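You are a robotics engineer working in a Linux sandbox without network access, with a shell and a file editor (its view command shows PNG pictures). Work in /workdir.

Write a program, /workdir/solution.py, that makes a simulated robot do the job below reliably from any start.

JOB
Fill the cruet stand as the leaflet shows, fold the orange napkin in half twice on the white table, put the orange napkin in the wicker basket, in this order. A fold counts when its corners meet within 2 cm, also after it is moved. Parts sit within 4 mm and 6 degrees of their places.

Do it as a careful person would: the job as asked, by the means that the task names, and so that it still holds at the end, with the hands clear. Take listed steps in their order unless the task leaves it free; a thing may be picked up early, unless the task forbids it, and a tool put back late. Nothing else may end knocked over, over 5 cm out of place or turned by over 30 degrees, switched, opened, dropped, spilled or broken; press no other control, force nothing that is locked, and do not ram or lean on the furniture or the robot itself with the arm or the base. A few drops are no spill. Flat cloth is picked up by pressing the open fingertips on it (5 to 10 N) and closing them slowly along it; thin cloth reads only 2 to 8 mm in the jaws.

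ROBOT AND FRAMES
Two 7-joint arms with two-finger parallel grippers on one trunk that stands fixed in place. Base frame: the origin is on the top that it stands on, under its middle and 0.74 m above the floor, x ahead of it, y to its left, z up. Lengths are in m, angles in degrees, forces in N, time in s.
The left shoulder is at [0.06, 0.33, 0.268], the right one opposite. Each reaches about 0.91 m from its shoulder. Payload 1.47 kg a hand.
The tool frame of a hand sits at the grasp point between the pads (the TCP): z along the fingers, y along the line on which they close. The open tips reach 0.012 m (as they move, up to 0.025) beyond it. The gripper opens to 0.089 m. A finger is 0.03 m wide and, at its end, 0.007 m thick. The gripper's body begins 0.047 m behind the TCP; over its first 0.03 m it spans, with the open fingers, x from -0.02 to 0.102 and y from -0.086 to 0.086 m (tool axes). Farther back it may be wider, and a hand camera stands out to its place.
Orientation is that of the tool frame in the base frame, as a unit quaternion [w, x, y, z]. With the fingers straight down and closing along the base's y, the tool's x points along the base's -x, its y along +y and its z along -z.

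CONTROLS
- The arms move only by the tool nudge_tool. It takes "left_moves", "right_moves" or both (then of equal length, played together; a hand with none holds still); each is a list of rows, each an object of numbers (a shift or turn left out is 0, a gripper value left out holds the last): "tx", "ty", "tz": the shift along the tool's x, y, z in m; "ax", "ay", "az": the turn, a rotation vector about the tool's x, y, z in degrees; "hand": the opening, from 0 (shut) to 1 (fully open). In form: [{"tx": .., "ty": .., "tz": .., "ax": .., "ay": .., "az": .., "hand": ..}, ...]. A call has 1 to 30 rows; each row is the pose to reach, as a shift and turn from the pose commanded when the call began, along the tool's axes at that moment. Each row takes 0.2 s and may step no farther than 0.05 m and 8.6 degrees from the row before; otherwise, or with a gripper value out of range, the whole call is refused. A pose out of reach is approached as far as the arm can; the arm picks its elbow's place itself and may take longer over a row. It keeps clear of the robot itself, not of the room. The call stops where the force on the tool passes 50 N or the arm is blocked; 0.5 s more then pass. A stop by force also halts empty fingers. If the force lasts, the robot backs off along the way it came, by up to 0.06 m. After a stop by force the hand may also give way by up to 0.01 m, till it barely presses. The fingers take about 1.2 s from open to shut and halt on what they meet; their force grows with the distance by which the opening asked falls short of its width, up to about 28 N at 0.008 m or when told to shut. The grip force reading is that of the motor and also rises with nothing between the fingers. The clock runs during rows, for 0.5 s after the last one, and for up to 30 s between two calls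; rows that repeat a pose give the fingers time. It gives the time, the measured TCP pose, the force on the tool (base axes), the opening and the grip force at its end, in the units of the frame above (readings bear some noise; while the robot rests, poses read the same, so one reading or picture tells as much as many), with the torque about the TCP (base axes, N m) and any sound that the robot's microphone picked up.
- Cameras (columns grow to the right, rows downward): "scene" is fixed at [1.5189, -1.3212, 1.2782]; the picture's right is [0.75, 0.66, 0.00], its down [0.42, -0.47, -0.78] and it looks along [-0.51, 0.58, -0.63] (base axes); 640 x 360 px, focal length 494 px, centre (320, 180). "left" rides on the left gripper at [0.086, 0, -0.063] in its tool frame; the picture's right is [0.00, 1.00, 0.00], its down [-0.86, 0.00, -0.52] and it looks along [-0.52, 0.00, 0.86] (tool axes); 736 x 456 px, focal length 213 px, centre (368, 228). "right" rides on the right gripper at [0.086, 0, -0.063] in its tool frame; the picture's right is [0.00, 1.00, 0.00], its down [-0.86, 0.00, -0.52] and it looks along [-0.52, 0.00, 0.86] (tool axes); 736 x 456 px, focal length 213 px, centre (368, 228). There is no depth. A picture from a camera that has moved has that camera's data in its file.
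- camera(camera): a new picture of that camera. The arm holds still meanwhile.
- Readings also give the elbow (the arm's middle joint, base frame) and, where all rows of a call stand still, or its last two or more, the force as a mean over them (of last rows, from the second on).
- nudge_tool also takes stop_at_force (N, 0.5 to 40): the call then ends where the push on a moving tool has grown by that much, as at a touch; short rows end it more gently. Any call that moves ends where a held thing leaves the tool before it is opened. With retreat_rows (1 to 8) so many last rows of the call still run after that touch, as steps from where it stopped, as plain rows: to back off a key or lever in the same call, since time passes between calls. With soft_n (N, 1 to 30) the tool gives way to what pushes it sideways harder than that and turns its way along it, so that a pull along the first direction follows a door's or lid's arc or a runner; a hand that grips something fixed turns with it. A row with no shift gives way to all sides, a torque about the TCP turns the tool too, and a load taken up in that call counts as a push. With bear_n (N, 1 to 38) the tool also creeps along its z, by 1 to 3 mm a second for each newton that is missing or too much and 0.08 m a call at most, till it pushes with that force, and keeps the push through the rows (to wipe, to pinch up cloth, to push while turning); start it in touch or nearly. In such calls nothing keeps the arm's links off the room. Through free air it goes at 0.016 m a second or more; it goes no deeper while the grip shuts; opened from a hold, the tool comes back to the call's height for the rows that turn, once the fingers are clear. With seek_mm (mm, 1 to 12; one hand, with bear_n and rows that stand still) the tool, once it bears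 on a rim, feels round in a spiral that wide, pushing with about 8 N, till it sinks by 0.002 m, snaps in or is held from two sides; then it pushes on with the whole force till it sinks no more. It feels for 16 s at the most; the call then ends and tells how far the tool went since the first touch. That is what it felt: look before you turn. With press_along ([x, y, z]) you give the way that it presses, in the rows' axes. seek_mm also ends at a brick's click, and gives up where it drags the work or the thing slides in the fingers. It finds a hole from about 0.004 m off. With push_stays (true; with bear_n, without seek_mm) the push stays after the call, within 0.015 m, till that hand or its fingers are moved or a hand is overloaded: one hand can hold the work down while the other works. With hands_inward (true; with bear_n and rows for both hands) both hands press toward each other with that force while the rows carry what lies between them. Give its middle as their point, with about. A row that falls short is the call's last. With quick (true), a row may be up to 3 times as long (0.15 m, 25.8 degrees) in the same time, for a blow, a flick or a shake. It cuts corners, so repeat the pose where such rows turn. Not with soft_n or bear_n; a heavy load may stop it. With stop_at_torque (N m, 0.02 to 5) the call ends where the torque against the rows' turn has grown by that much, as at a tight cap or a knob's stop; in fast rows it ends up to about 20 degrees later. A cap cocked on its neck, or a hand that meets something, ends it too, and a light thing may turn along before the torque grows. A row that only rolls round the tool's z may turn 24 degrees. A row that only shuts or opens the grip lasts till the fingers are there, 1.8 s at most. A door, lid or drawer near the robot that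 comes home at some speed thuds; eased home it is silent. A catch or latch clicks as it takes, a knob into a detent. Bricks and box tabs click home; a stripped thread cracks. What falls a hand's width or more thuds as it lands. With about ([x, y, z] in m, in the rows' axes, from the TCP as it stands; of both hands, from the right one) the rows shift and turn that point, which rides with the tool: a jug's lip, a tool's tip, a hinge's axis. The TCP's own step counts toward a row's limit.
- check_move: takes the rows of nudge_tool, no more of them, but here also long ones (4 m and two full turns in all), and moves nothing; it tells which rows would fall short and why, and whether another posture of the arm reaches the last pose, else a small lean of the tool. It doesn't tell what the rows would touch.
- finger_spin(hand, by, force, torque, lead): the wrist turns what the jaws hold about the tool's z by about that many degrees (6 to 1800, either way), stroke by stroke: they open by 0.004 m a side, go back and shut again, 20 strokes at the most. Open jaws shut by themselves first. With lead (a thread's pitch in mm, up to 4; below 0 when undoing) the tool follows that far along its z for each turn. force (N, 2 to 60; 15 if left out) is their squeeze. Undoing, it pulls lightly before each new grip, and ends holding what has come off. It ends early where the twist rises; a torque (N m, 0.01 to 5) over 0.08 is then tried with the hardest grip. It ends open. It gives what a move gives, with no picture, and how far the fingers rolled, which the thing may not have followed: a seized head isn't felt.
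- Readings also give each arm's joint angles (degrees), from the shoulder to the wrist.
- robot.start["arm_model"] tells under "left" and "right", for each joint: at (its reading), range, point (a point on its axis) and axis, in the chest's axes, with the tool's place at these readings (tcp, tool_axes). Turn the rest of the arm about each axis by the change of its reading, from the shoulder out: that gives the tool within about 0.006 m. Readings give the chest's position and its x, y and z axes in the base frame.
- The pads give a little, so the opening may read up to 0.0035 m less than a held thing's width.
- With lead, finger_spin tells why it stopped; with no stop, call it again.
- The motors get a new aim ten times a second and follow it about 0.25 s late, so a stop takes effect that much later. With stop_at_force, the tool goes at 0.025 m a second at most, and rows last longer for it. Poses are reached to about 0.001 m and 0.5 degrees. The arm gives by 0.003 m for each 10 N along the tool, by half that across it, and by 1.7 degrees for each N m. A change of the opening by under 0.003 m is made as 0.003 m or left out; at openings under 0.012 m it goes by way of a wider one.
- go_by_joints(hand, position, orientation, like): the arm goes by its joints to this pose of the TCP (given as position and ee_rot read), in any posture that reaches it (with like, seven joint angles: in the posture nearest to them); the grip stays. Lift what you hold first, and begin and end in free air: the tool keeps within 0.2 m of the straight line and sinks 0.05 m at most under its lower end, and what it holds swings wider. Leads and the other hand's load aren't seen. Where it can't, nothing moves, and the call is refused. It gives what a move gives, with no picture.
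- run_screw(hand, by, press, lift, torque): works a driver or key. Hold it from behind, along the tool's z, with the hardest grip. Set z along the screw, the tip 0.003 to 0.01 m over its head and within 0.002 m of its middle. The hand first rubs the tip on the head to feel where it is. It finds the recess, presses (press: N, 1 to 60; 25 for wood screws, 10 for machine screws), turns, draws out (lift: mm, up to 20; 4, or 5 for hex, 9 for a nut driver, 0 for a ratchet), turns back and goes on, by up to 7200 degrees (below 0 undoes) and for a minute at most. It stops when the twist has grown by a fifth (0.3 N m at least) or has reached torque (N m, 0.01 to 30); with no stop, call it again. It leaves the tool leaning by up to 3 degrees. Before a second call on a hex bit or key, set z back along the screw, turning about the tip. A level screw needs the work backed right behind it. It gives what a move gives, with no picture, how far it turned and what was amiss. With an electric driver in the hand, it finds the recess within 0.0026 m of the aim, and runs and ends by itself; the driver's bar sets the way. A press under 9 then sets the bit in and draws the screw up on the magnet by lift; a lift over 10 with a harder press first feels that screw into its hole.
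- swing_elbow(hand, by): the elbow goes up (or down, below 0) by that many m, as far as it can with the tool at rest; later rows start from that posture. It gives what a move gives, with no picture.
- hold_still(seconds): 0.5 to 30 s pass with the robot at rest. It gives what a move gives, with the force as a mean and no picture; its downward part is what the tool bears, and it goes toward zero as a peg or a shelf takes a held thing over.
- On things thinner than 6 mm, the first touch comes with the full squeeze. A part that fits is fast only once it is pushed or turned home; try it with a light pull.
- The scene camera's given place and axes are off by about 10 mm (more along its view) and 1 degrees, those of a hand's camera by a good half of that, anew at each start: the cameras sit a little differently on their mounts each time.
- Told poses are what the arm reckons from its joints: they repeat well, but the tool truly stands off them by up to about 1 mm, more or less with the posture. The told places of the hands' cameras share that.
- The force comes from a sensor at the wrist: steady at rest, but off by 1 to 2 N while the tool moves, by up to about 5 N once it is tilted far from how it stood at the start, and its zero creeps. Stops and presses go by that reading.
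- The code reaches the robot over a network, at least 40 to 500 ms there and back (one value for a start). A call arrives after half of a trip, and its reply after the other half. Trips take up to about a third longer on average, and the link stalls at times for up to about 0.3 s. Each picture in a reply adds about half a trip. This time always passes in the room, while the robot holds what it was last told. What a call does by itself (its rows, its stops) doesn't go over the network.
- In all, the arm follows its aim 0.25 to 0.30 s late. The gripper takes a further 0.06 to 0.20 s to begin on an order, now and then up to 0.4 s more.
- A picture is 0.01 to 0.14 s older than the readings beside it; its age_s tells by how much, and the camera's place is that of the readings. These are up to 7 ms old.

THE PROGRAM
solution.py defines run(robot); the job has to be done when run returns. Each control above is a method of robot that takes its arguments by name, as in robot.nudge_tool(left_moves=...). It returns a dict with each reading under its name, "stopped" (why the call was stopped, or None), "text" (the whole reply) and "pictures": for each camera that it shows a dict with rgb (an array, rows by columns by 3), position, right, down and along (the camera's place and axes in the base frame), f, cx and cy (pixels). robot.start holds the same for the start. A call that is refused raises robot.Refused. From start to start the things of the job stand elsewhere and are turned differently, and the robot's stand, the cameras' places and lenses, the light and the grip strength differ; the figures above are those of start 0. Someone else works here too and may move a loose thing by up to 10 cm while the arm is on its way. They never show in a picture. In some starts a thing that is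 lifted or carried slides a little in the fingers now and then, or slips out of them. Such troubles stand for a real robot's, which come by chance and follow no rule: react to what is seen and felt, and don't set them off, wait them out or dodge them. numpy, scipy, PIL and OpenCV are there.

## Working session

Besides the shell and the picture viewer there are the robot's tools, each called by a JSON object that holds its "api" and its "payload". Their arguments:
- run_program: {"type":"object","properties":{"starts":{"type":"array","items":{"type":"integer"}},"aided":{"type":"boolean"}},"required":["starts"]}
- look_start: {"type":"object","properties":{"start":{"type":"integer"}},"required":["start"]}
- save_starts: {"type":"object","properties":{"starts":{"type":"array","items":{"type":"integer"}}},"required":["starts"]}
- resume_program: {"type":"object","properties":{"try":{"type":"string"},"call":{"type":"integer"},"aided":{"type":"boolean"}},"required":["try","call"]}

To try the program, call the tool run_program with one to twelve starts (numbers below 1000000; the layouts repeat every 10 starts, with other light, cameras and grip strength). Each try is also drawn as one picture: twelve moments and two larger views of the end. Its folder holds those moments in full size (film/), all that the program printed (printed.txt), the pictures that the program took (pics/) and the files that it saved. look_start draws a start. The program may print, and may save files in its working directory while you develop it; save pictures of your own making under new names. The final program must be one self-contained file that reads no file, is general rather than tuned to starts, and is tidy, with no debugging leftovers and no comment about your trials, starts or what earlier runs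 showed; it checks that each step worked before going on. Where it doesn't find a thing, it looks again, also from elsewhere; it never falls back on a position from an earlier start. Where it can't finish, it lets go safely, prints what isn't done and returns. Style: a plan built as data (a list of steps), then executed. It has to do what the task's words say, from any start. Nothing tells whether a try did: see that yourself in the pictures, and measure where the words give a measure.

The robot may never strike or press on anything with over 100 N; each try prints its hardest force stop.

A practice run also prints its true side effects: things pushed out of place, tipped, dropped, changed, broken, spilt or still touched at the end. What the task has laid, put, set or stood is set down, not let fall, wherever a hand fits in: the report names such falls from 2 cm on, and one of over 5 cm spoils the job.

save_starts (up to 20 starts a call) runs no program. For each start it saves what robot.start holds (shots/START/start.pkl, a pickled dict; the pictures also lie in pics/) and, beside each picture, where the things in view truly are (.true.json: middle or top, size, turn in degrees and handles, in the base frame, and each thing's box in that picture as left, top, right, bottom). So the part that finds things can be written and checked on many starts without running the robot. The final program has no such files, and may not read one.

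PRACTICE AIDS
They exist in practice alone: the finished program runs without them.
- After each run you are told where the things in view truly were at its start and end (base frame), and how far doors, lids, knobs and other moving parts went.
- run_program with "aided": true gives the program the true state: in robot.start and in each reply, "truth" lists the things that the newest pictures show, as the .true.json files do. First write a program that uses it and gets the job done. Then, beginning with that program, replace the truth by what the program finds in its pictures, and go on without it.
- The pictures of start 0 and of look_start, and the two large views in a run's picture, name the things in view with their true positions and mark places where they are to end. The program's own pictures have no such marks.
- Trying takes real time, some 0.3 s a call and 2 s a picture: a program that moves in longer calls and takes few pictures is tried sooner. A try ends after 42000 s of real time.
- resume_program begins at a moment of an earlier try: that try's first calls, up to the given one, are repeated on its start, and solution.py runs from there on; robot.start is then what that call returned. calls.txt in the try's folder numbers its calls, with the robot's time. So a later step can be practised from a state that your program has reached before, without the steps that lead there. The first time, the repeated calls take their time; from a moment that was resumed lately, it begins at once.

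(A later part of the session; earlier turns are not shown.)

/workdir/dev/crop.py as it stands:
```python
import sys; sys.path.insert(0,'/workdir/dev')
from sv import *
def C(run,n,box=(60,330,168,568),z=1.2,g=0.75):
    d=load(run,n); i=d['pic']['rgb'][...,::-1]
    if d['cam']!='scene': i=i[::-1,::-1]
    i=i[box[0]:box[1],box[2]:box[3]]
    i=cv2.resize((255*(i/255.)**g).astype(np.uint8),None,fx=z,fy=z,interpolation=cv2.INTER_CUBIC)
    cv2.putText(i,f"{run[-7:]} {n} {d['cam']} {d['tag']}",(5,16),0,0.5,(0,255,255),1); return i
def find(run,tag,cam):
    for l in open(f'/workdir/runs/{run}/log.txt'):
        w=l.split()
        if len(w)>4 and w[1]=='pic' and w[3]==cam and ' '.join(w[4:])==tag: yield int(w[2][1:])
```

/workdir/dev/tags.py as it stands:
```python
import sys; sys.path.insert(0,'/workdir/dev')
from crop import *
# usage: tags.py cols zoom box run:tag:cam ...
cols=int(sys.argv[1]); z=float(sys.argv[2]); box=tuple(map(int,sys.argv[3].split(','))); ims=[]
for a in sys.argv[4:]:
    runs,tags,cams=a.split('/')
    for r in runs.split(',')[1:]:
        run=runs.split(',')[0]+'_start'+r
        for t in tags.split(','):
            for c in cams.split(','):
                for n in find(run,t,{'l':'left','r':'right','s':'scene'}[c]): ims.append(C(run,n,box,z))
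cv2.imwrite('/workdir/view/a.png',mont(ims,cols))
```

{"api": "run_program", "payload": {"starts": [0,1,2,3,4,5,7,8,9,10,12,22], "aided": true}}

```text
start 0: the program ran to its end; ended at 111 s after 63 calls; force stops 0; side effects: none; picture: runs/028_start0/film.png
truly, at the start (base frame, m): cruet stand middle [0.485, -0.145, 0.082], turned 90.0 degrees; table oil bottle middle [0.676, -0.338, 0.068], turned 81.0 degrees; green sauce bottle middle [0.765, -0.353, 0.068], turned 81.0 degrees; table vinegar bottle middle [0.587, -0.323, 0.068], turned 81.0 degrees; table salt shaker middle [0.629, -0.406, 0.037], turned 81.0 degrees; table pepper shaker middle [0.767, -0.429, 0.037], turned 81.0 degrees; table paprika shaker middle [0.56, -0.394, 0.037], turned 81.0 degrees; toothpick holder middle [0.698, -0.418, 0.037], turned 81.0 degrees; orange napkin middle [0.663, 0.375, 0.0], its own corners [[0.838, 0.196, 0.001], [0.839, 0.54, 0.001], [0.497, 0.547, 0.001], [0.496, 0.203, 0.001]], 100% lying open; white table top [0.39, -0.025, 0.0], turned 90.0 degrees; wicker basket inside top [0.7, 0.006, 0.004], turned 94.0 degrees; cruet leaflet middle [0.229, -0.368, 0.133], turned 86.0 degrees
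truly, at the end (base frame, m): cruet stand middle [0.485, -0.145, 0.082], turned 90.0 degrees; table oil bottle middle [0.676, -0.338, 0.068], turned 81.0 degrees; green sauce bottle middle [0.765, -0.353, 0.068], turned 81.0 degrees; table vinegar bottle middle [0.587, -0.323, 0.068], turned 81.0 degrees; table salt shaker middle [0.629, -0.406, 0.037], turned 81.0 degrees; table pepper shaker middle [0.767, -0.429, 0.037], turned 81.0 degrees; table paprika shaker middle [0.56, -0.394, 0.037], turned 81.0 degrees; toothpick holder middle [0.698, -0.418, 0.037], turned 81.0 degrees; orange napkin middle [0.444, 0.166, 0.007], its own corners [[0.538, 0.05, 0.001], [0.552, 0.253, 0.001], [0.438, 0.177, 0.017], [0.523, 0.05, 0.006]], 36% lying open; white table top [0.39, -0.025, 0.0], turned 90.0 degrees; wicker basket inside top [0.7, 0.006, 0.004], turned 94.0 degrees; cruet leaflet middle [0.229, -0.368, 0.133], turned 86.0 degrees; wicker basket middle [0.7, 0.006, 0.019], turned 94.0 degrees; brown cruet tray middle [0.671, -0.37, 0.006], turned 81.0 degrees
truly, parts that move: burger press plunger slides from 0 (shut) to 85 (open) mm: -0 at the start, -0 to -0 on the way, -0 at the end; salad spinner lid turns from 0 (shut) to 105 (open) degrees: -0 at the start, -0 to -0 on the way, -0 at the end; salad spinner basket turns from 0 (shut) to 360 (open) degrees: -0 at the start, -0 to -0 on the way, -0 at the end; salad spinner crank turns from 0 (shut) to 360 (open) degrees: -0 at the start, -0 to -0 on the way, -0 at the end
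0.065 0.045 0.036 0.04 0.014 0.0015 1 (0.044, 0.001, 0, 0, 6) 0.038 ('apex', 0.075, 0.4, 8, 0.085, 0)
f1 it 0 t 1.0 1.1 o 0.0024 0.0024 moved (24,1) (13,-18) (0,-3) (8,-5)
FOLD1 R (-14,0) L (7,-8) low moved (11,-3) (-7,-4) z 19
f2 it 5 t 1.8 o 0.0012 moved (3,-26) (3,-25) (-4,-26) (-4,-28)
FOLD2 (-15,0) (-100,127,16) (14,203) max 205 z 34

start 1: the program ran to its end; ended at 176 s after 88 calls; force stops 0; side effects: none; picture: runs/028_start1/film.png
truly, at the start (base frame, m): cruet stand middle [0.485, -0.045, 0.082], turned 90.0 degrees; table oil bottle middle [0.684, -0.261, 0.068], turned 88.0 degrees; green sauce bottle middle [0.774, -0.265, 0.068], turned 88.0 degrees; table vinegar bottle middle [0.594, -0.257, 0.068], turned 88.0 degrees; table salt shaker middle [0.646, -0.334, 0.037], turned 88.0 degrees; table pepper shaker middle [0.785, -0.34, 0.037], turned 88.0 degrees; table paprika shaker middle [0.576, -0.331, 0.037], turned 88.0 degrees; toothpick holder middle [0.716, -0.337, 0.037], turned 88.0 degrees; orange napkin middle [0.612, 0.437, 0.0], its own corners [[0.8, 0.272, 0.001], [0.774, 0.615, 0.001], [0.433, 0.595, 0.001], [0.459, 0.252, 0.001]], 100% lying open; white table top [0.39, 0.075, 0.0], turned 90.0 degrees; wicker basket inside top [0.693, 0.087, 0.004], turned 91.0 degrees; cruet leaflet middle [0.27, -0.297, 0.133], turned 90.0 degrees
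truly, at the end (base frame, m): cruet stand middle [0.485, -0.045, 0.082], turned 90.0 degrees; table oil bottle middle [0.684, -0.261, 0.068], turned 88.0 degrees; green sauce bottle middle [0.774, -0.265, 0.068], turned 88.0 degrees; table vinegar bottle middle [0.594, -0.257, 0.068], turned 88.0 degrees; table salt shaker middle [0.646, -0.334, 0.037], turned 88.0 degrees; table pepper shaker middle [0.785, -0.34, 0.037], turned 88.0 degrees; table paprika shaker middle [0.576, -0.331, 0.037], turned 88.0 degrees; toothpick holder middle [0.716, -0.337, 0.037], turned 88.0 degrees; orange napkin middle [0.66, 0.054, 0.017], its own corners [[0.742, 0.116, 0.005], [0.739, 0.1, 0.009], [0.742, 0.105, 0.006], [0.739, 0.098, 0.005]], 19% lying open; white table top [0.39, 0.075, 0.0], turned 90.0 degrees; wicker basket inside top [0.693, 0.087, 0.004], turned 91.0 degrees; wicker basket middle [0.693, 0.087, 0.019], turned 91.0 degrees; cruet leaflet middle [0.27, -0.297, 0.133], turned 90.0 degrees; brown cruet tray middle [0.682, -0.294, 0.006], turned 88.0 degrees
truly, parts that move: burger press plunger slides from 0 (shut) to 85 (open) mm: -0 at the start, -0 to -0 on the way, -0 at the end; salad spinner lid turns from 0 (shut) to 105 (open) degrees: -0 at the start, -0 to -0 on the way, -0 at the end; salad spinner basket turns from 0 (shut) to 360 (open) degrees: -0 at the start, -0 to -0 on the way, -0 at the end
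0.065 0.045 0.036 0.04 0.01 0.005 1 (0.044, 0.001, 0, 0, 6) 0.038 ('apex', 0.065, 0.4, 8, 0.15, 0)
f1 it 1 t 1.2 1.0 o 0.0024 0.0021 moved (28,-7) (13,-20) (-5,-1) (2,-3)
FOLD1 R (-10,4,7) L (9,-8) low moved (4,-3) (-5,-1) z 20
f2 it 0 t 1.4 o 0.0053 moved (-1,2) (-1,2) (-14,0,14) (-16,-6,8)
FOLD2 (-9,3) (0,-1) (-6,0) max 9 z 33
SLID (1,-9) (0,2) (2,-5) max 11 z 32
c it 0 t 1.6 o 0.0035 moved (7,-4) (7,-4) (8,-4) (8,-2)
 rim (3,-17) (3,-11) (3,-19,7) max 20 z 195
 over (-3,-16) (0,-10) (-2,-17) max 17 z 195
BASKET (-3,-18) (0,-11) (-3,-16) max 18 z 71
 outline (-95,-49) (16,-115) (49,28) (-108,49)

start 2: the program ran to its end; ended at 131 s after 67 calls; force stops 0; side effects: none; picture: runs/028_start2/film.png
truly, at the start (base frame, m): cruet stand middle [0.485, -0.249, 0.082], turned 91.0 degrees; table oil bottle middle [0.639, -0.441, 0.068], turned 93.0 degrees; green sauce bottle middle [0.729, -0.436, 0.068], turned 93.0 degrees; table vinegar bottle middle [0.549, -0.446, 0.068], turned 93.0 degrees; table salt shaker middle [0.608, -0.518, 0.037], turned 93.0 degrees; table pepper shaker middle [0.748, -0.51, 0.037], turned 93.0 degrees; table paprika shaker middle [0.538, -0.521, 0.037], turned 93.0 degrees; toothpick holder middle [0.678, -0.514, 0.037], turned 93.0 degrees; orange napkin middle [0.619, 0.246, 0.0], its own corners [[0.805, 0.078, 0.001], [0.784, 0.421, 0.001], [0.442, 0.407, 0.001], [0.463, 0.064, 0.001]], 100% lying open; white table top [0.39, -0.125, 0.0], turned 90.0 degrees; wicker basket inside top [0.699, -0.117, 0.004], turned 88.0 degrees; cruet leaflet middle [0.239, -0.46, 0.133], turned 93.0 degrees; wicker basket middle [0.699, -0.117, 0.019], turned 88.0 degrees
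truly, at the end (base frame, m): cruet stand middle [0.485, -0.249, 0.082], turned 91.0 degrees; table oil bottle middle [0.639, -0.441, 0.068], turned 93.0 degrees; green sauce bottle middle [0.729, -0.436, 0.068], turned 93.0 degrees; table vinegar bottle middle [0.549, -0.446, 0.068], turned 93.0 degrees; table salt shaker middle [0.608, -0.518, 0.037], turned 93.0 degrees; table pepper shaker middle [0.748, -0.51, 0.037], turned 93.0 degrees; table paprika shaker middle [0.538, -0.521, 0.037], turned 93.0 degrees; toothpick holder middle [0.678, -0.514, 0.037], turned 93.0 degrees; orange napkin middle [0.727, 0.172, 0.005], its own corners [[0.758, 0.285, 0.001], [0.761, 0.277, 0.009], [0.761, 0.285, 0.002], [0.763, 0.275, 0.002]], 27% lying open; white table top [0.39, -0.125, 0.0], turned 90.0 degrees; wicker basket inside top [0.699, -0.117, 0.004], turned 88.0 degrees; cruet leaflet middle [0.239, -0.46, 0.133], turned 93.0 degrees; wicker basket middle [0.699, -0.117, 0.019], turned 88.0 degrees; brown cruet tray middle [0.641, -0.474, 0.006], turned 93.0 degrees
truly, parts that move: burger press plunger slides from 0 (shut) to 85 (open) mm: -0 at the start, -0 to -0 on the way, -0 at the end; salad spinner lid turns from 0 (shut) to 105 (open) degrees: -0 at the start, -0 to -0 on the way, -0 at the end; salad spinner basket turns from 0 (shut) to 360 (open) degrees: -0 at the start, -0 to -0 on the way, -0 at the end
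0.065 0.045 0.036 0.04 0.014 0.0015 1 (0.044, 0.001, 0, 0, 6) 0.038 ('apex', 0.055, 0.4, 8, 0.085, 0)
f1 it 0 t 1.2 1.2 o 0.0024 0.0024 moved (28,-2) (12,-19) (-5,-3) (3,-4)
FOLD1 R (-12,0,7) L (10,-9) low moved (7,-6) (-7,-3) z 19
f2 it 0 t 1.4 o 0.0053 moved (-1,0) (-1,0) (-18,0,14) (-20,-7,8)
FOLD2 (-12,-1) (-2,-4) (-10,-1,9) max 13 z 33
TROUBLE c:slide the left hand fell short of its goal

start 3: the program ran to its end; ended at 166 s after 87 calls; force stops 0; side effects: none; picture: runs/028_start3/film.png
truly, at the start (base frame, m): cruet stand middle [0.466, 0.052, 0.082], turned 91.0 degrees; table oil bottle middle [0.665, -0.168, 0.068], turned 87.0 degrees; green sauce bottle middle [0.755, -0.174, 0.068], turned 87.0 degrees; table vinegar bottle middle [0.575, -0.163, 0.068], turned 87.0 degrees; table salt shaker middle [0.626, -0.241, 0.037], turned 87.0 degrees; table pepper shaker middle [0.766, -0.249, 0.037], turned 87.0 degrees; table paprika shaker middle [0.556, -0.237, 0.037], turned 87.0 degrees; toothpick holder middle [0.696, -0.245, 0.037], turned 87.0 degrees; orange napkin middle [0.645, 0.561, 0.0], its own corners [[0.838, 0.402, 0.001], [0.802, 0.743, 0.001], [0.461, 0.714, 0.001], [0.497, 0.372, 0.001]], 100% lying open; white table top [0.39, 0.175, 0.0], turned 90.0 degrees; wicker basket inside top [0.71, 0.126, 0.004], turned 93.0 degrees
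truly, at the end (base frame, m): cruet stand middle [0.466, 0.052, 0.082], turned 91.0 degrees; table oil bottle middle [0.665, -0.168, 0.068], turned 87.0 degrees; green sauce bottle middle [0.755, -0.174, 0.068], turned 87.0 degrees; table vinegar bottle middle [0.575, -0.163, 0.068], turned 87.0 degrees; table salt shaker middle [0.626, -0.241, 0.037], turned 87.0 degrees; table pepper shaker middle [0.766, -0.249, 0.037], turned 87.0 degrees; table paprika shaker middle [0.556, -0.237, 0.037], turned 87.0 degrees; toothpick holder middle [0.696, -0.245, 0.037], turned 87.0 degrees; orange napkin middle [0.702, 0.13, 0.01], its own corners [[0.596, 0.177, 0.005], [0.603, 0.162, 0.013], [0.593, 0.17, 0.005], [0.603, 0.177, 0.006]], 26% lying open; white table top [0.39, 0.175, 0.0], turned 90.0 degrees; wicker basket inside top [0.71, 0.126, 0.004], turned 93.0 degrees; wicker basket middle [0.71, 0.126, 0.019], turned 93.0 degrees; cruet leaflet middle [0.258, -0.163, 0.133], turned 97.0 degrees; brown cruet tray middle [0.663, -0.201, 0.006], turned 87.0 degrees
truly, parts that move: burger press plunger slides from 0 (shut) to 85 (open) mm: -0 at the start, -0 to -0 on the way, -0 at the end; salad spinner lid turns from 0 (shut) to 105 (open) degrees: -0 at the start, -0 to -0 on the way, -0 at the end; salad spinner basket turns from 0 (shut) to 360 (open) degrees: -0 at the start, -0 to -0 on the way, -0 at the end
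0.065 0.045 0.036 0.04 0.012 0.004 1 (0.044, 0.001, 0, 0, 6) 0.038 ('loop', 0.06, 0.4, 8, 0.075, 0.045)
f1 it 0 t 1.1 1.1 o 0.0023 0.0023 moved (27,5) (16,-16) (-4,-3) (5,-2)
FOLD1 R (-10,3,8) L (12,-12) low moved (2,-8) (16,-6) z 18
f2 it 0 t 1.4 o 0.0051 moved (-1,4) (0,4) (-15,-1,21) (-20,-6)
FOLD2 (-8,2) (3,1) (-10,2,9) max 15 z 33
SLID (8,-1) (-3,-1) (9,-1,8) max 14 z 32
c it 1 t 0.8 o 0.0074 moved (-20,-2) (-20,-1) (-22,-3) (-21,-8)
 rim (8,2) (-3,-8) (8,-12) max 14 z 111
 over (7,1) (-2,-7) (10,-13) max 16 z 111
BASKET (7,0) (-3,-7) (7,-15,8) max 18 z 35
 outline (-115,50) (-70,-88) (89,-48) (49,105)

start 4: the program ran to its end; ended at 156 s after 87 calls; force stops 0; side effects: none; picture: runs/028_start4/film.png
truly, at the start (base frame, m): cruet stand middle [0.485, 0.005, 0.082], turned 90.0 degrees; table oil bottle middle [0.636, -0.18, 0.068], turned 98.0 degrees; green sauce bottle middle [0.725, -0.168, 0.068], turned 98.0 degrees; table vinegar bottle middle [0.547, -0.192, 0.068], turned 98.0 degrees; table salt shaker middle [0.611, -0.259, 0.037], turned 98.0 degrees; table pepper shaker middle [0.75, -0.241, 0.037], turned 98.0 degrees; table paprika shaker middle [0.542, -0.269, 0.037], turned 98.0 degrees; toothpick holder middle [0.68, -0.25, 0.037], turned 98.0 degrees; orange napkin middle [0.647, 0.527, 0.0], its own corners [[0.813, 0.339, 0.001], [0.831, 0.683, 0.001], [0.49, 0.707, 0.001], [0.472, 0.363, 0.001]], 100% lying open; white table top [0.39, 0.125, 0.0], turned 90.0 degrees; wicker basket inside top [0.699, 0.159, 0.004], turned 95.0 degrees; cruet leaflet middle [0.252, -0.215, 0.133], turned 87.0 degrees
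truly, at the end (base frame, m): cruet stand middle [0.485, 0.005, 0.082], turned 90.0 degrees; table oil bottle middle [0.636, -0.18, 0.068], turned 98.0 degrees; green sauce bottle middle [0.725, -0.168, 0.068], turned 98.0 degrees; table vinegar bottle middle [0.547, -0.192, 0.068], turned 98.0 degrees; table salt shaker middle [0.611, -0.259, 0.037], turned 98.0 degrees; table pepper shaker middle [0.75, -0.241, 0.037], turned 98.0 degrees; table paprika shaker middle [0.542, -0.269, 0.037], turned 98.0 degrees; toothpick holder middle [0.68, -0.25, 0.037], turned 98.0 degrees; orange napkin middle [0.68, 0.129, 0.021], its own corners [[0.742, 0.187, 0.005], [0.749, 0.193, 0.006], [0.746, 0.186, 0.005], [0.745, 0.168, 0.005]], 18% lying open; white table top [0.39, 0.125, 0.0], turned 90.0 degrees; wicker basket inside top [0.699, 0.159, 0.004], turned 95.0 degrees; wicker basket middle [0.699, 0.159, 0.019], turned 95.0 degrees; cruet leaflet middle [0.252, -0.215, 0.133], turned 87.0 degrees; brown cruet tray middle [0.64, -0.213, 0.006], turned 98.0 degrees
truly, parts that move: burger press plunger slides from 0 (shut) to 85 (open) mm: -0 at the start, -0 to -0 on the way, -0 at the end; salad spinner lid turns from 0 (shut) to 105 (open) degrees: -0 at the start, -0 to -0 on the way, -0 at the end; salad spinner basket turns from 0 (shut) to 360 (open) degrees: -0 at the start, -0 to -0 on the way, -0 at the end
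0.065 0.045 0.036 0.04 0.014 0.0015 1 (0.044, 0.001, 0, 0, 6) 0.038 ('G1', 0.04, 0, 8, 0.15, 0)
f1 it 0 t 1.0 1.0 o 0.0025 0.002 moved (23,-1,14) (10,-20) (0,-3) (4,-1)
FOLD1 R (-15,-3) L (15,-13) low moved (15,-2) (-14,1) z 19
f2 it 0 t 1.3 o 0.0045 moved (-2,2) (-1,2) (-11,-1,19) (-18,-8)
FOLD2 (-15,-4) (1,-5) (-11,-6,9) max 16 z 36
SLID (11,-11) (3,3) (9,-6,9) max 16 z 36
c it 0 t 0.4 o 0.0045 moved (14,-7) (12,-9) (8,-11,10) (3,-12)
 rim (11,-8,18) (8,-3,12) (4,10,28) max 30 z 187
 over (14,-6,19) (15,3,13) (14,17,29) max 36 z 187
BASKET (3,-19) (4,-1) (7,6) max 25 z 53
 outline (-79,53) (-91,-88) (33,-73) (53,30)

start 5: the program ran to its end; ended at 164 s after 89 calls; force stops 0; side effects: none; picture: runs/028_start5/film.png
truly, at the start (base frame, m): cruet stand middle [0.485, -0.095, 0.082], turned 90.0 degrees; table oil bottle middle [0.651, -0.292, 0.068], turned 80.0 degrees; green sauce bottle middle [0.739, -0.307, 0.068], turned 80.0 degrees; table vinegar bottle middle [0.562, -0.276, 0.068], turned 80.0 degrees; table salt shaker middle [0.603, -0.36, 0.037], turned 80.0 degrees; table pepper shaker middle [0.741, -0.384, 0.037], turned 80.0 degrees; table paprika shaker middle [0.534, -0.348, 0.037], turned 80.0 degrees; toothpick holder middle [0.672, -0.372, 0.037], turned 80.0 degrees; orange napkin middle [0.665, 0.389, 0.0], its own corners [[0.834, 0.204, 0.001], [0.846, 0.547, 0.001], [0.505, 0.567, 0.001], [0.492, 0.223, 0.001]], 100% lying open; white table top [0.39, 0.025, 0.0], turned 90.0 degrees; wicker basket inside top [0.706, -0.007, 0.004], turned 98.0 degrees; cruet leaflet middle [0.249, -0.325, 0.133], turned 100.0 degrees
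truly, at the end (base frame, m): cruet stand middle [0.485, -0.095, 0.082], turned 90.0 degrees; table oil bottle middle [0.651, -0.292, 0.068], turned 80.0 degrees; green sauce bottle middle [0.739, -0.307, 0.068], turned 80.0 degrees; table vinegar bottle middle [0.562, -0.276, 0.068], turned 80.0 degrees; table salt shaker middle [0.603, -0.36, 0.037], turned 80.0 degrees; table pepper shaker middle [0.741, -0.384, 0.037], turned 80.0 degrees; table paprika shaker middle [0.534, -0.348, 0.037], turned 80.0 degrees; toothpick holder middle [0.672, -0.372, 0.037], turned 80.0 degrees; orange napkin middle [0.687, -0.03, 0.01], its own corners [[0.743, 0.067, 0.005], [0.751, 0.062, 0.01], [0.749, 0.068, 0.006], [0.745, 0.06, 0.005]], 25% lying open; white table top [0.39, 0.025, 0.0], turned 90.0 degrees; wicker basket inside top [0.706, -0.007, 0.004], turned 98.0 degrees; wicker basket middle [0.706, -0.007, 0.019], turned 98.0 degrees; cruet leaflet middle [0.249, -0.325, 0.133], turned 100.0 degrees; brown cruet tray middle [0.645, -0.324, 0.006], turned 80.0 degrees
truly, parts that move: burger press plunger slides from 0 (shut) to 85 (open) mm: -0 at the start, -0 to -0 on the way, -0 at the end; salad spinner lid turns from 0 (shut) to 105 (open) degrees: -0 at the start, -0 to -0 on the way, -0 at the end; salad spinner basket turns from 0 (shut) to 360 (open) degrees: -0 at the start, -0 to -0 on the way, -0 at the end; salad spinner crank turns from 0 (shut) to 360 (open) degrees: -0 at the start, -0 to -0 on the way, -0 at the end
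0.065 0.045 0.036 0.04 0.014 0.003 1 (0.044, 0.001, 0, 0, 6) 0.038 ('apex', 0.045, 0.4, 8, 0.11, 0)
f1 it 1 t 1.1 1.1 o 0.0019 0.0019 moved (27,-4) (10,-21) (-4,-3) (4,-5)
FOLD1 R (-8,2,8) L (9,-9) low moved (9,-5) (-9,-4) z 19
f2 it 0 t 1.5 o 0.004 moved (-1,1) (-1,1) (-13,-1,15) (-17,-8)
FOLD2 (-6,2) (2,-4) (-8,-2,8) max 11 z 34
SLID (2,-6) (1,4) (4,-3,8) max 10 z 34
c it 3 t 1.8 o 0.0032 moved (0,-3) (0,-3) (0,-3) (0,-2)
 rim (2,-5) (1,4) (5,-1) max 9 z 140
 over (3,-7) (7,1) (11,-5) max 12 z 140
BASKET (2,-7) (6,1) (8,-5) max 10 z 46
 outline (-113,56) (-66,-91) (70,-95) (53,68)

start 7: the program ran to its end; ended at 156 s after 85 calls; force stops 0; side effects: none; picture: runs/028_start7/film.png
truly, at the start (base frame, m): cruet stand middle [0.485, -0.145, 0.082], turned 90.0 degrees; table oil bottle middle [0.654, -0.334, 0.068], turned 94.0 degrees; green sauce bottle middle [0.744, -0.328, 0.068], turned 94.0 degrees; table vinegar bottle middle [0.565, -0.341, 0.068], turned 94.0 degrees; table salt shaker middle [0.625, -0.412, 0.037], turned 94.0 degrees; table pepper shaker middle [0.764, -0.402, 0.037], turned 94.0 degrees; table paprika shaker middle [0.555, -0.416, 0.037], turned 94.0 degrees; toothpick holder middle [0.694, -0.407, 0.037], turned 94.0 degrees; orange napkin middle [0.653, 0.349, 0.0], its own corners [[0.836, 0.179, 0.001], [0.821, 0.522, 0.001], [0.479, 0.513, 0.001], [0.494, 0.17, 0.001]], 100% lying open; white table top [0.39, -0.025, 0.0], turned 90.0 degrees; wicker basket inside top [0.694, -0.009, 0.004], turned 88.0 degrees
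truly, at the end (base frame, m): cruet stand middle [0.485, -0.145, 0.082], turned 90.0 degrees; table oil bottle middle [0.654, -0.334, 0.068], turned 94.0 degrees; green sauce bottle middle [0.744, -0.328, 0.068], turned 94.0 degrees; table vinegar bottle middle [0.565, -0.341, 0.068], turned 94.0 degrees; table salt shaker middle [0.625, -0.412, 0.037], turned 94.0 degrees; table pepper shaker middle [0.764, -0.402, 0.037], turned 94.0 degrees; table paprika shaker middle [0.555, -0.416, 0.037], turned 94.0 degrees; toothpick holder middle [0.694, -0.407, 0.037], turned 94.0 degrees; orange napkin middle [0.67, -0.027, 0.017], its own corners [[0.754, 0.071, 0.005], [0.75, 0.038, 0.008], [0.761, 0.038, 0.005], [0.759, 0.03, 0.005]], 22% lying open; white table top [0.39, -0.025, 0.0], turned 90.0 degrees; wicker basket inside top [0.694, -0.009, 0.004], turned 88.0 degrees; wicker basket middle [0.694, -0.009, 0.019], turned 88.0 degrees; cruet leaflet middle [0.227, -0.361, 0.133], turned 92.0 degrees; brown cruet tray middle [0.657, -0.367, 0.006], turned 94.0 degrees
truly, parts that move: burger press plunger slides from 0 (shut) to 85 (open) mm: -0 at the start, -0 to -0 on the way, -0 at the end; salad spinner lid turns from 0 (shut) to 105 (open) degrees: -0 at the start, -0 to -0 on the way, -0 at the end; salad spinner basket turns from 0 (shut) to 360 (open) degrees: -0 at the start, -0 to -0 on the way, -0 at the end; salad spinner crank turns from 0 (shut) to 360 (open) degrees: -0 at the start, -0 to -0 on the way, -0 at the end
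0.065 0.045 0.036 0.04 0.014 0.0015 1 (0.044, 0.001, 0, 0, 6) 0.038 ('G1', 0.03, 0, 6, 0.085, 0)
f1 it 0 t 1.2 0.9 o 0.0024 0.002 moved (28,1) (14,-18) (0,-4) (9,-6)
FOLD1 R (-14,0) L (9,-10) low moved (9,-5) (-7,-4) z 19
f2 it 0 t 1.5 o 0.0048 moved (-1,0) (-1,1) (-12,-1,13) (-17,-8)
FOLD2 (-13,0) (-3,-2) (-11,-3,8) max 13 z 25
SLID (7,-12) (3,-2) (7,-8,7) max 13 z 25
c it 0 t 0.4 o 0.0076 moved (16,-14) (15,-14) (13,-15,11) (5,-15)
 rim (9,-22) (6,-20) (5,-29) max 29 z 125
 over (19,-25,-19) (21,-23,-18) (12,-28,-16) max 36 z 125
BASKET (5,-41) (7,-33) (-4,-33) max 41 z 52
 outline (-106,31) (-74,-108) (40,-67) (57,82)

start 8: the program ran to its end; ended at 196 s after 92 calls; force stops 0; side effects: none; picture: runs/028_start8/film.png
truly, at the start (base frame, m): cruet stand middle [0.472, -0.242, 0.082], turned 89.0 degrees; table oil bottle middle [0.676, -0.435, 0.068], turned 96.0 degrees; green sauce bottle middle [0.765, -0.425, 0.068], turned 96.0 degrees; table vinegar bottle middle [0.586, -0.445, 0.068], turned 96.0 degrees; table salt shaker middle [0.649, -0.514, 0.037], turned 96.0 degrees; table pepper shaker middle [0.788, -0.498, 0.037], turned 96.0 degrees; table paprika shaker middle [0.58, -0.521, 0.037], turned 96.0 degrees; toothpick holder middle [0.719, -0.506, 0.037], turned 96.0 degrees; orange napkin middle [0.638, 0.286, 0.0], its own corners [[0.808, 0.102, 0.001], [0.818, 0.445, 0.001], [0.477, 0.463, 0.001], [0.466, 0.119, 0.001]], 100% lying open; white table top [0.39, -0.125, 0.0], turned 90.0 degrees; wicker basket inside top [0.697, -0.11, 0.004], turned 100.0 degrees; cruet leaflet middle [0.269, -0.472, 0.133], turned 95.0 degrees; wicker basket middle [0.697, -0.11, 0.019], turned 100.0 degrees
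truly, at the end (base frame, m): cruet stand middle [0.472, -0.242, 0.082], turned 89.0 degrees; table oil bottle middle [0.676, -0.435, 0.068], turned 96.0 degrees; green sauce bottle middle [0.765, -0.425, 0.068], turned 96.0 degrees; table vinegar bottle middle [0.586, -0.445, 0.068], turned 96.0 degrees; table salt shaker middle [0.649, -0.514, 0.037], turned 96.0 degrees; table pepper shaker middle [0.788, -0.498, 0.037], turned 96.0 degrees; table paprika shaker middle [0.58, -0.521, 0.037], turned 96.0 degrees; toothpick holder middle [0.719, -0.506, 0.037], turned 96.0 degrees; orange napkin middle [0.693, -0.108, 0.011], its own corners [[0.588, -0.061, 0.005], [0.599, -0.055, 0.011], [0.592, -0.059, 0.006], [0.6, -0.056, 0.006]], 24% lying open; white table top [0.39, -0.125, 0.0], turned 90.0 degrees; wicker basket inside top [0.697, -0.11, 0.004], turned 100.0 degrees; wicker basket middle [0.697, -0.11, 0.019], turned 100.0 degrees; cruet leaflet middle [0.269, -0.472, 0.133], turned 95.0 degrees; brown cruet tray middle [0.679, -0.468, 0.006], turned 96.0 degrees
truly, parts that move: burger press plunger slides from 0 (shut) to 85 (open) mm: -0 at the start, -0 to -0 on the way, -0 at the end; salad spinner lid turns from 0 (shut) to 105 (open) degrees: -0 at the start, -0 to -0 on the way, -0 at the end; salad spinner basket turns from 0 (shut) to 360 (open) degrees: -0 at the start, -0 to -0 on the way, -0 at the end
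0.065 0.045 0.036 0.04 0.014 0.0015 1 (0.046, 0.001, 1, 0.3, 7) 0.038 ('loop', 0.075, 0.4, 8, 0.075, 0.035)
f1 it 1 t 1.2 0.7 o 0.0024 0.0024 moved (27,-4) (9,-21) (-2,-1) (3,-2)
FOLD1 R (-14,-1,8) L (8,-8) low moved (12,-4) (-11,-1) z 19
f2 it 2 t 1.1 o 0.0043 moved (-1,0) (-1,0) (-19,-1,20) (-25,-7,7)
FOLD2 (-13,-1) (-6,-6) (-12,-6,8) max 15 z 38
SLID (13,4) (5,7) (11,8,8) max 15 z 27
c it 5 t 2.1 o 0.0132 moved (-8,3) (-9,3) (-11,3) (-11,4)
 rim (12,7) (3,3) (10,7) max 13 z 109
 over (12,5) (5,0) (10,3,7) max 14 z 111
BASKET (12,5) (4,2) (11,6) max 13 z 35
 outline (-99,67) (-82,-66) (87,-63) (68,86)

start 9: the program ran to its end; ended at 156 s after 86 calls; force stops 0; side effects: none; picture: runs/028_start9/film.png
truly, at the start (base frame, m): cruet stand middle [0.464, -0.236, 0.082], turned 92.0 degrees; table oil bottle middle [0.669, -0.44, 0.068], turned 94.0 degrees; green sauce bottle middle [0.759, -0.433, 0.068], turned 94.0 degrees; table vinegar bottle middle [0.579, -0.446, 0.068], turned 94.0 degrees; table salt shaker middle [0.639, -0.517, 0.037], turned 94.0 degrees; table pepper shaker middle [0.779, -0.507, 0.037], turned 94.0 degrees; table paprika shaker middle [0.57, -0.522, 0.037], turned 94.0 degrees; toothpick holder middle [0.709, -0.512, 0.037], turned 94.0 degrees; orange napkin middle [0.611, 0.243, 0.0], its own corners [[0.772, 0.051, 0.001], [0.798, 0.394, 0.001], [0.458, 0.427, 0.001], [0.432, 0.084, 0.001]], 100% lying open; white table top [0.39, -0.125, 0.0], turned 90.0 degrees; wicker basket inside top [0.706, -0.089, 0.004], turned 88.0 degrees; cruet leaflet middle [0.261, -0.465, 0.133], turned 93.0 degrees
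truly, at the end (base frame, m): cruet stand middle [0.464, -0.236, 0.082], turned 92.0 degrees; table oil bottle middle [0.669, -0.44, 0.068], turned 94.0 degrees; green sauce bottle middle [0.759, -0.433, 0.068], turned 94.0 degrees; table vinegar bottle middle [0.579, -0.446, 0.068], turned 94.0 degrees; table salt shaker middle [0.639, -0.517, 0.037], turned 94.0 degrees; table pepper shaker middle [0.779, -0.507, 0.037], turned 94.0 degrees; table paprika shaker middle [0.57, -0.522, 0.037], turned 94.0 degrees; toothpick holder middle [0.709, -0.512, 0.037], turned 94.0 degrees; orange napkin middle [0.701, -0.085, 0.011], its own corners [[0.606, -0.02, 0.005], [0.615, -0.031, 0.014], [0.608, -0.019, 0.006], [0.617, -0.017, 0.006]], 25% lying open; white table top [0.39, -0.125, 0.0], turned 90.0 degrees; wicker basket inside top [0.706, -0.089, 0.004], turned 88.0 degrees; wicker basket middle [0.706, -0.089, 0.019], turned 88.0 degrees; cruet leaflet middle [0.261, -0.465, 0.133], turned 93.0 degrees; brown cruet tray middle [0.671, -0.473, 0.006], turned 94.0 degrees
truly, parts that move: burger press plunger slides from 0 (shut) to 85 (open) mm: -0 at the start, -0 to -0 on the way, -0 at the end; salad spinner lid turns from 0 (shut) to 105 (open) degrees: -0 at the start, -0 to -0 on the way, -0 at the end; salad spinner basket turns from 0 (shut) to 360 (open) degrees: -0 at the start, -0 to -0 on the way, -0 at the end
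0.065 0.045 0.036 0.04 0.014 0.0015 1 (0.044, 0.001, 0, 0, 6) 0.038 ('loop', 0.075, 0.4, 8, 0.075, 0.055)
f1 it 0 t 1.0 0.9 o 0.002 0.002 moved (27,-2) (14,-18) (-3,-2) (5,-4)
FOLD1 R (-13,0,7) L (9,-9) low moved (10,-4) (-8,-2) z 19
f2 it 1 t 1.4 o 0.0044 moved (-1,-1) (0,-1) (-13,1,14) (-19,-6)
FOLD2 (-12,0) (-4,-1) (-11,12,29) max 33 z 41
SLID (12,-1) (3,0) (6,-13,26) max 29 z 27
c it 1 t 1.3 o 0.0056 moved (-2,8) (-1,9) (-3,9) (-5,11,-9)
 rim (12,4) (3,2) (10,-8) max 14 z 124
 over (9,5,7) (0,2) (9,-8,11) max 16 z 123
BASKET (11,3) (2,1) (9,-11,9) max 16 z 44
 outline (-102,65) (-75,-75) (89,-53) (62,95)

start 10: the program ran to its end; ended at 182 s after 91 calls; force stops 0; side effects: none; picture: runs/028_start10/film.png
truly, at the start (base frame, m): cruet stand middle [0.485, -0.145, 0.082], turned 90.0 degrees; table oil bottle middle [0.676, -0.338, 0.068], turned 81.0 degrees; green sauce bottle middle [0.765, -0.353, 0.068], turned 81.0 degrees; table vinegar bottle middle [0.587, -0.323, 0.068], turned 81.0 degrees; table salt shaker middle [0.629, -0.406, 0.037], turned 81.0 degrees; table pepper shaker middle [0.767, -0.429, 0.037], turned 81.0 degrees; table paprika shaker middle [0.56, -0.394, 0.037], turned 81.0 degrees; toothpick holder middle [0.698, -0.418, 0.037], turned 81.0 degrees; orange napkin middle [0.663, 0.375, 0.0], its own corners [[0.838, 0.196, 0.001], [0.839, 0.54, 0.001], [0.497, 0.547, 0.001], [0.496, 0.203, 0.001]], 100% lying open; white table top [0.39, -0.025, 0.0], turned 90.0 degrees; wicker basket inside top [0.7, 0.006, 0.004], turned 94.0 degrees; cruet leaflet middle [0.229, -0.368, 0.133], turned 86.0 degrees; wicker basket middle [0.7, 0.006, 0.019], turned 94.0 degrees
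truly, at the end (base frame, m): cruet stand middle [0.485, -0.145, 0.082], turned 90.0 degrees; table oil bottle middle [0.676, -0.338, 0.068], turned 81.0 degrees; green sauce bottle middle [0.765, -0.353, 0.068], turned 81.0 degrees; table vinegar bottle middle [0.587, -0.323, 0.068], turned 81.0 degrees; table salt shaker middle [0.629, -0.406, 0.037], turned 81.0 degrees; table pepper shaker middle [0.767, -0.429, 0.037], turned 81.0 degrees; table paprika shaker middle [0.56, -0.394, 0.037], turned 81.0 degrees; toothpick holder middle [0.698, -0.418, 0.037], turned 81.0 degrees; orange napkin middle [0.68, -0.016, 0.011], its own corners [[0.755, 0.072, 0.005], [0.762, 0.052, 0.01], [0.758, 0.064, 0.007], [0.756, 0.063, 0.006]], 24% lying open; white table top [0.39, -0.025, 0.0], turned 90.0 degrees; wicker basket inside top [0.7, 0.006, 0.004], turned 94.0 degrees; wicker basket middle [0.7, 0.006, 0.019], turned 94.0 degrees; cruet leaflet middle [0.229, -0.368, 0.133], turned 86.0 degrees; brown cruet tray middle [0.671, -0.37, 0.006], turned 81.0 degrees
truly, parts that move: burger press plunger slides from 0 (shut) to 85 (open) mm: -0 at the start, -0 to -0 on the way, -0 at the end; salad spinner lid turns from 0 (shut) to 105 (open) degrees: -0 at the start, -0 to -0 on the way, -0 at the end; salad spinner basket turns from 0 (shut) to 360 (open) degrees: -0 at the start, -0 to -0 on the way, -0 at the end; salad spinner crank turns from 0 (shut) to 360 (open) degrees: -0 at the start, -0 to -0 on the way, -0 at the end
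0.065 0.045 0.036 0.04 0.012 0.005 1 (0.046, 0.001, 1, 0.3, 7) 0.038 ('apex', 0.055, 0.4, 8, 0.13, 0)
f1 it 3 t 1.1 1.0 o 0.0025 0.0025 moved (28,-2) (14,-18) (-4,-1) (4,-4)
FOLD1 R (-11,3,7) L (12,-13) low moved (6,-2) (-5,0) z 19
f2 it 1 t 1.3 o 0.0045 moved (-2,1) (-1,1) (-12,-1,15) (-17,-9)
FOLD2 (-9,2) (2,-1) (-8,0,7) max 12 z 28
SLID (3,-9) (-1,2) (4,-6,7) max 11 z 27
c it 1 t 1.4 o 0.0032 moved (5,-5) (6,-5) (6,-7) (6,-5)
 rim (3,-7) (3,-3) (10,-10) max 14 z 168
 over (1,-9) (4,-8) (7,-20) max 21 z 168
BASKET (1,-9) (3,-8) (7,-20) max 21 z 47
 outline (-100,66) (-86,-79) (60,-108) (59,62)

start 12: the program ran to its end; ended at 133 s after 68 calls; force stops 0; side effects: none; picture: runs/028_start12/film.png
truly, at the start (base frame, m): cruet stand middle [0.485, -0.249, 0.082], turned 91.0 degrees; table oil bottle middle [0.639, -0.441, 0.068], turned 93.0 degrees; green sauce bottle middle [0.729, -0.436, 0.068], turned 93.0 degrees; table vinegar bottle middle [0.549, -0.446, 0.068], turned 93.0 degrees; table salt shaker middle [0.608, -0.518, 0.037], turned 93.0 degrees; table pepper shaker middle [0.748, -0.51, 0.037], turned 93.0 degrees; table paprika shaker middle [0.538, -0.521, 0.037], turned 93.0 degrees; toothpick holder middle [0.678, -0.514, 0.037], turned 93.0 degrees; orange napkin middle [0.619, 0.246, 0.0], its own corners [[0.805, 0.078, 0.001], [0.784, 0.421, 0.001], [0.442, 0.407, 0.001], [0.463, 0.064, 0.001]], 100% lying open; white table top [0.39, -0.125, 0.0], turned 90.0 degrees; wicker basket inside top [0.699, -0.117, 0.004], turned 88.0 degrees; cruet leaflet middle [0.239, -0.46, 0.133], turned 93.0 degrees
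truly, at the end (base frame, m): cruet stand middle [0.485, -0.249, 0.082], turned 91.0 degrees; table oil bottle middle [0.639, -0.441, 0.068], turned 93.0 degrees; green sauce bottle middle [0.729, -0.436, 0.068], turned 93.0 degrees; table vinegar bottle middle [0.549, -0.446, 0.068], turned 93.0 degrees; table salt shaker middle [0.608, -0.518, 0.037], turned 93.0 degrees; table pepper shaker middle [0.748, -0.51, 0.037], turned 93.0 degrees; table paprika shaker middle [0.538, -0.521, 0.037], turned 93.0 degrees; toothpick holder middle [0.678, -0.514, 0.037], turned 93.0 degrees; orange napkin middle [0.732, 0.173, 0.004], its own corners [[0.757, 0.287, 0.001], [0.768, 0.279, 0.007], [0.765, 0.286, 0.003], [0.765, 0.275, 0.002]], 27% lying open; white table top [0.39, -0.125, 0.0], turned 90.0 degrees; wicker basket inside top [0.699, -0.117, 0.004], turned 88.0 degrees; cruet leaflet middle [0.239, -0.46, 0.133], turned 93.0 degrees; wicker basket middle [0.699, -0.117, 0.019], turned 88.0 degrees; brown cruet tray middle [0.641, -0.474, 0.006], turned 93.0 degrees
truly, parts that move: burger press plunger slides from 0 (shut) to 85 (open) mm: -0 at the start, -0 to -0 on the way, -0 at the end; salad spinner lid turns from 0 (shut) to 105 (open) degrees: -0 at the start, -0 to -0 on the way, -0 at the end; salad spinner basket turns from 0 (shut) to 360 (open) degrees: -0 at the start, -0 to -0 on the way, -0 at the end
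0.065 0.045 0.036 0.04 0.014 0.0015 1 (0.046, 0.001, 1, 0.3, 7) 0.038 ('apex', 0.075, 0.4, 8, 0.12, 0)
f1 it 0 t 1.0 0.9 o 0.0025 0.002 moved (26,-2) (14,-20) (-6,-3) (3,-5)
FOLD1 R (-14,-2,7) L (9,-9) low moved (11,-5) (-8,-5) z 19
f2 it 1 t 1.2 o 0.0035 moved (-1,0) (-1,1) (-17,-2,19) (-24,-8,7)
FOLD2 (-13,-2) (-4,-7) (-14,-7,8) max 17 z 41
TROUBLE c:slide the left hand fell short of its goal

start 22: the program ran to its end; ended at 125 s after 70 calls; force stops 0; side effects: none; picture: runs/028_start22/film.png
truly, at the start (base frame, m): cruet stand middle [0.485, -0.249, 0.082], turned 91.0 degrees; table oil bottle middle [0.639, -0.441, 0.068], turned 93.0 degrees; green sauce bottle middle [0.729, -0.436, 0.068], turned 93.0 degrees; table vinegar bottle middle [0.549, -0.446, 0.068], turned 93.0 degrees; table salt shaker middle [0.608, -0.518, 0.037], turned 93.0 degrees; table pepper shaker middle [0.748, -0.51, 0.037], turned 93.0 degrees; table paprika shaker middle [0.538, -0.521, 0.037], turned 93.0 degrees; toothpick holder middle [0.678, -0.514, 0.037], turned 93.0 degrees; orange napkin middle [0.619, 0.246, 0.0], its own corners [[0.805, 0.078, 0.001], [0.784, 0.421, 0.001], [0.442, 0.407, 0.001], [0.463, 0.064, 0.001]], 100% lying open; white table top [0.39, -0.125, 0.0], turned 90.0 degrees; wicker basket inside top [0.699, -0.117, 0.004], turned 88.0 degrees; cruet leaflet middle [0.239, -0.46, 0.133], turned 93.0 degrees
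truly, at the end (base frame, m): cruet stand middle [0.485, -0.249, 0.082], turned 91.0 degrees; table oil bottle middle [0.639, -0.441, 0.068], turned 93.0 degrees; green sauce bottle middle [0.729, -0.436, 0.068], turned 93.0 degrees; table vinegar bottle middle [0.549, -0.446, 0.068], turned 93.0 degrees; table salt shaker middle [0.608, -0.518, 0.037], turned 93.0 degrees; table pepper shaker middle [0.748, -0.51, 0.037], turned 93.0 degrees; table paprika shaker middle [0.538, -0.521, 0.037], turned 93.0 degrees; toothpick holder middle [0.678, -0.514, 0.037], turned 93.0 degrees; orange napkin middle [0.727, 0.169, 0.005], its own corners [[0.756, 0.28, 0.001], [0.766, 0.273, 0.007], [0.76, 0.283, 0.001], [0.765, 0.269, 0.002]], 27% lying open; white table top [0.39, -0.125, 0.0], turned 90.0 degrees; wicker basket inside top [0.699, -0.117, 0.004], turned 88.0 degrees; cruet leaflet middle [0.239, -0.46, 0.133], turned 93.0 degrees; wicker basket middle [0.699, -0.117, 0.019], turned 88.0 degrees; brown cruet tray middle [0.641, -0.474, 0.006], turned 93.0 degrees
truly, parts that move: burger press plunger slides from 0 (shut) to 85 (open) mm: -0 at the start, -0 to -0 on the way, -0 at the end; salad spinner lid turns from 0 (shut) to 105 (open) degrees: -0 at the start, -0 to -0 on the way, -0 at the end; salad spinner basket turns from 0 (shut) to 360 (open) degrees: -0 at the start, -0 to -0 on the way, -0 at the end; salad spinner crank turns from 0 (shut) to 360 (open) degrees: -0 at the start, -0 to -0 on the way, -0 at the end
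0.065 0.045 0.036 0.04 0.014 0.0015 1 (0.045, 0.0025, 1, 0.4, 8) 0.038 ('G1', 0.035, 0, 6, 0.12, 0)
f1 it 2 t 1.0 1.1 o 0.0023 0.0021 moved (29,-2) (10,-20) (-2,-3) (5,-3)
FOLD1 R (-15,-2,8) L (14,-11) low moved (11,-4) (-12,-1) z 19
f2 it 1 t 1.2 o 0.0039 moved (-2,0) (-1,1) (-13,-2,15) (-17,-9,7)
FOLD2 (-15,-4) (0,-5) (-12,-7) max 15 z 37
TROUBLE c:slide the left hand fell short of its goal
```

```bash
cd /workdir
grep -A22 "## f2:go" runs/028_start0/log.txt | cut -c1-230; grep -A14 "## c:slide" runs/028_start2/log.txt | cut -c1-260; grep -h level runs/028_start{9,8,12,7,2}/log.txt | head -60
```

```text
## f2:go
42 79.2 nudge_  L8 [0.4308, 0.398, 0.2147] F[0.0, -0.1, 0.0] o0.0524 g0.1 J[-5.1, -16.9, -5.0, 136.5, -1.7, 60.4, -7.4]  
43 80.9 nudge_  L6 [0.4314, 0.399, 0.0571] F[0.4, 0.1, 0.1] o0.0524 g0.1 J[-4.7, 1.7, -6.0, 147.7, 2.2, 30.7, -10.6]  
44 82.3 nudge_  L4 [0.4312, 0.398, 0.0319] F[0.2, 0.2, -0.1] o0.0524 g0.0 J[-5.0, 6.2, -5.6, 148.0, 5.1, 26.3, -13.2]  
45 84.1 nudge_ {'bear_n': 6, 'push_stays': True} L6 [0.4305, 0.3982, 0.0232] F[-2.7, 0.0, 7.5] o0.0528 g1.3 J[-5.0, 7.8, -5.5, 148.1, 5.4, 24.5, -13.4]  
level [0.44] [1.49] [-0.0018]
46 85.5 nudge_ {'bear_n': 6, 'push_stays': True} L4 [0.4305, 0.3982, 0.0233] F[-2.4, -0.2, 6.1] o0.0528 g1.6 J[-5.0, 7.8, -5.4, 148.1, 5.5, 24.5, -13.4]  
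level [0.44] [1.49] [-0.0017]
47 86.9 nudge_ {'bear_n': 6, 'push_stays': True} L4 [0.4313, 0.398, 0.0233] F[-1.2, 0.0, 5.4] o0.0528 g0.9 J[-4.8, 7.9, -5.6, 147.9, 4.8, 24.7, -12.7]  
level [-0.47] [1.26] [-0.0017]
48 88.3 nudge_ {'bear_n': 6, 'push_stays': True} L4 [0.4312, 0.3978, 0.0233] F[-1.1, 1.3, 5.2] o0.0528 g1.0 J[-4.8, 7.8, -5.6, 148.0, 5.0, 24.5, -12.8]  
level [-0.36] [1.26] [-0.0017]
49 89.6 nudge_ {'bear_n': 6, 'push_stays': True} L4 [0.4314, 0.3978, 0.0233] F[-0.8, 1.3, 5.2] o0.0528 g0.6 J[-4.8, 7.9, -5.5, 148.0, 5.0, 24.5, -12.8]  
level [-0.42] [1.26] [-0.0017]
50 91.0 nudge_ {'bear_n': 6, 'push_stays': True} L4 [0.4314, 0.3978, 0.0235] F[-1.1, 0.7, 4.9] o0.0528 g1.2 J[-5.1, 7.8, -5.3, 148.0, 5.9, 24.6, -13.7]  
level [1.1] [1.72] [-0.0015]
## f2:pressed
51 pic v008 left f2:pressed
f2:pressed own [[0.534, 0.076, 0.001], [0.512, 0.417, 0.001], [0.519, 0.409, 0.002], [0.519, 0.075, 0.006]] out [[0.354, 0.415, 0.019], [0.365, 0.075, 0.001], [0.534, 0.076, 0.001], [0.512, 0.417, 0.001]] 0.019 0.52
52 94.3 nudge_ {'bear_n': 6} L13 [0.432, 0.3729, 0.0258] F[-0.9, 0.6, 6.0] o0.002 g4.9 J[-5.9, 7.2, -2.1, 147.8, 14.2, 26.4, -18.9]  
53 96.1 nudge_  L6 [0.4312, 0.3738, 0.03] F[0.2, 0.2, 0.2] o0.0012 g2.9 J[-5.8, 6.4, -2.4, 148.0, 13.7, 27.2, -18.4]  
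## f2:pinched
54 pic v009 left f2:pinched
## c:slide
route (np.float64(-0.20715056351121577), array([0.46463199, 0.17562008]), 0.0, np.float64(0.03920338080494333)) 0.03
58 114.3 nudge_  L16 [0.44, 0.0562, 0.1852] F[-0.1, 0.2, 0.5] o0.0696 g0.0 J[20.6, 2.5, 15.4, 121.4, -1.0, 56.2, -32.9]  
59 115.9 nudge_  L4 [0.4386, 0.0581, 0.0496] F[0.0, 0.3, 0.3] o0.0696 g0.1 J[21.6, 16.7, 14.0, 129.2, -7.3, 34.7, -28.2]  
60 117.5 nudge_  L4 [0.439, 0.057, 0.0253] F[0.1, -0.3, 0.3] o0.0696 g0.1 J[22.0, 20.3, 13.3, 129.2, -8.3, 31.2, -27.2]  
61 119.0 nudge_ {'bear_n': 5} L4 [0.4401, 0.0566, 0.0213] F[-1.2, 1.0, 6.2] o0.0701 g1.7 J[22.1, 21.0, 13.1, 129.2, -8.7, 30.4, -26.9]  
62 121.2 nudge_ {'bear_n': 5} L7 [0.4655, 0.1743, 0.0214] F[0.0, -1.5, 5.5] o0.0701 g1.5 J[9.2, 16.2, 11.2, 136.5, -6.1, 27.6, -44.1]  
63 125.1 nudge_ {'bear_n': 5} L15 [0.6022, 0.1764, 0.0217] F[-1.2, 0.2, 5.3] o0.0701 g1.2 J[17.6, 34.3, -1.8, 105.5, 1.4, 40.5, 7.0]  
64 128.6 nudge_ {'bear_n': 5} L14 [0.7294, 0.1738, 0.0217] F[-1.6, 0.2, 5.1] o0.0701 g1.3 J[20.3, 58.9, -12.2, 62.7, 12.0, 59.3, 56.9]  
65 130.4 nudge_  L6 [0.7515, 0.1965, 0.1802] F[0.1, 0.4, -0.1] o0.0696 g0.1 J[13.2, 65.6, -10.3, 23.2, 9.1, 91.6, 58.2]  
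## trouble
66 pic v012 right trouble
## trouble
67 pic v013 left trouble
trouble own [[0.758, 0.285, 0.001], [0.761, 0.277, 0.009], [0.761, 0.285, 0.002], [0.763, 0.275, 0.002]] out [[0.612, 0.206, 0.012], [0.703, 0.06, 0.004], [0.841, 0.143, 0.013], [0.761, 0.285, 0.002]] 0.029 0.27
level [-0.13, 0.1] [0.95, 0.92] [-0.0021, -0.0023]
level [0.38] [1.49] [-0.0019]
level [0.31] [1.37] [-0.0019]
level [0.65] [0.69] [-0.0124]
level [0.05] [0.81] [-0.0122]
level [-0.05, 0.48] [1.08, 0.98] [-0.0022, -0.0019]
level [-0.01, -0.15] [1.12, 0.69] [-0.0021, -0.002]
level [0.29] [1.26] [-0.0021]
level [0.46] [1.26] [-0.0021]
level [-0.19] [1.03] [-0.0024]
level [0.78] [0.82] [-0.0121]
level [0.64] [0.69] [-0.0122]
level [0.23] [0.91] [-0.0122]
level [0.21] [0.91] [-0.0122]
level [0.29] [0.91] [-0.0122]
level [-0.16] [1.27] [-0.0122]
level [-0.2, 0.22] [0.99, 0.92] [-0.0022, -0.0025]
level [0.58] [1.38] [-0.0028]
level [0.02] [1.15] [-0.0028]
level [0.31, 0.13] [1.17, 0.83] [-0.002, -0.0021]
level [0.15] [1.49] [-0.002]
level [-0.19] [0.25] [-0.0127]
level [-0.1, 0.22] [1.18, 1.14] [-0.0019, -0.0017]
level [-0.01] [1.38] [-0.0017]
```

```bash
cd /workdir && python dev/tags.py 4 1 60,456,130,610 028,0,9,5/f2:pressed,f2:pinched,f2:down,f2:done/l
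```

```text
(no output)
```

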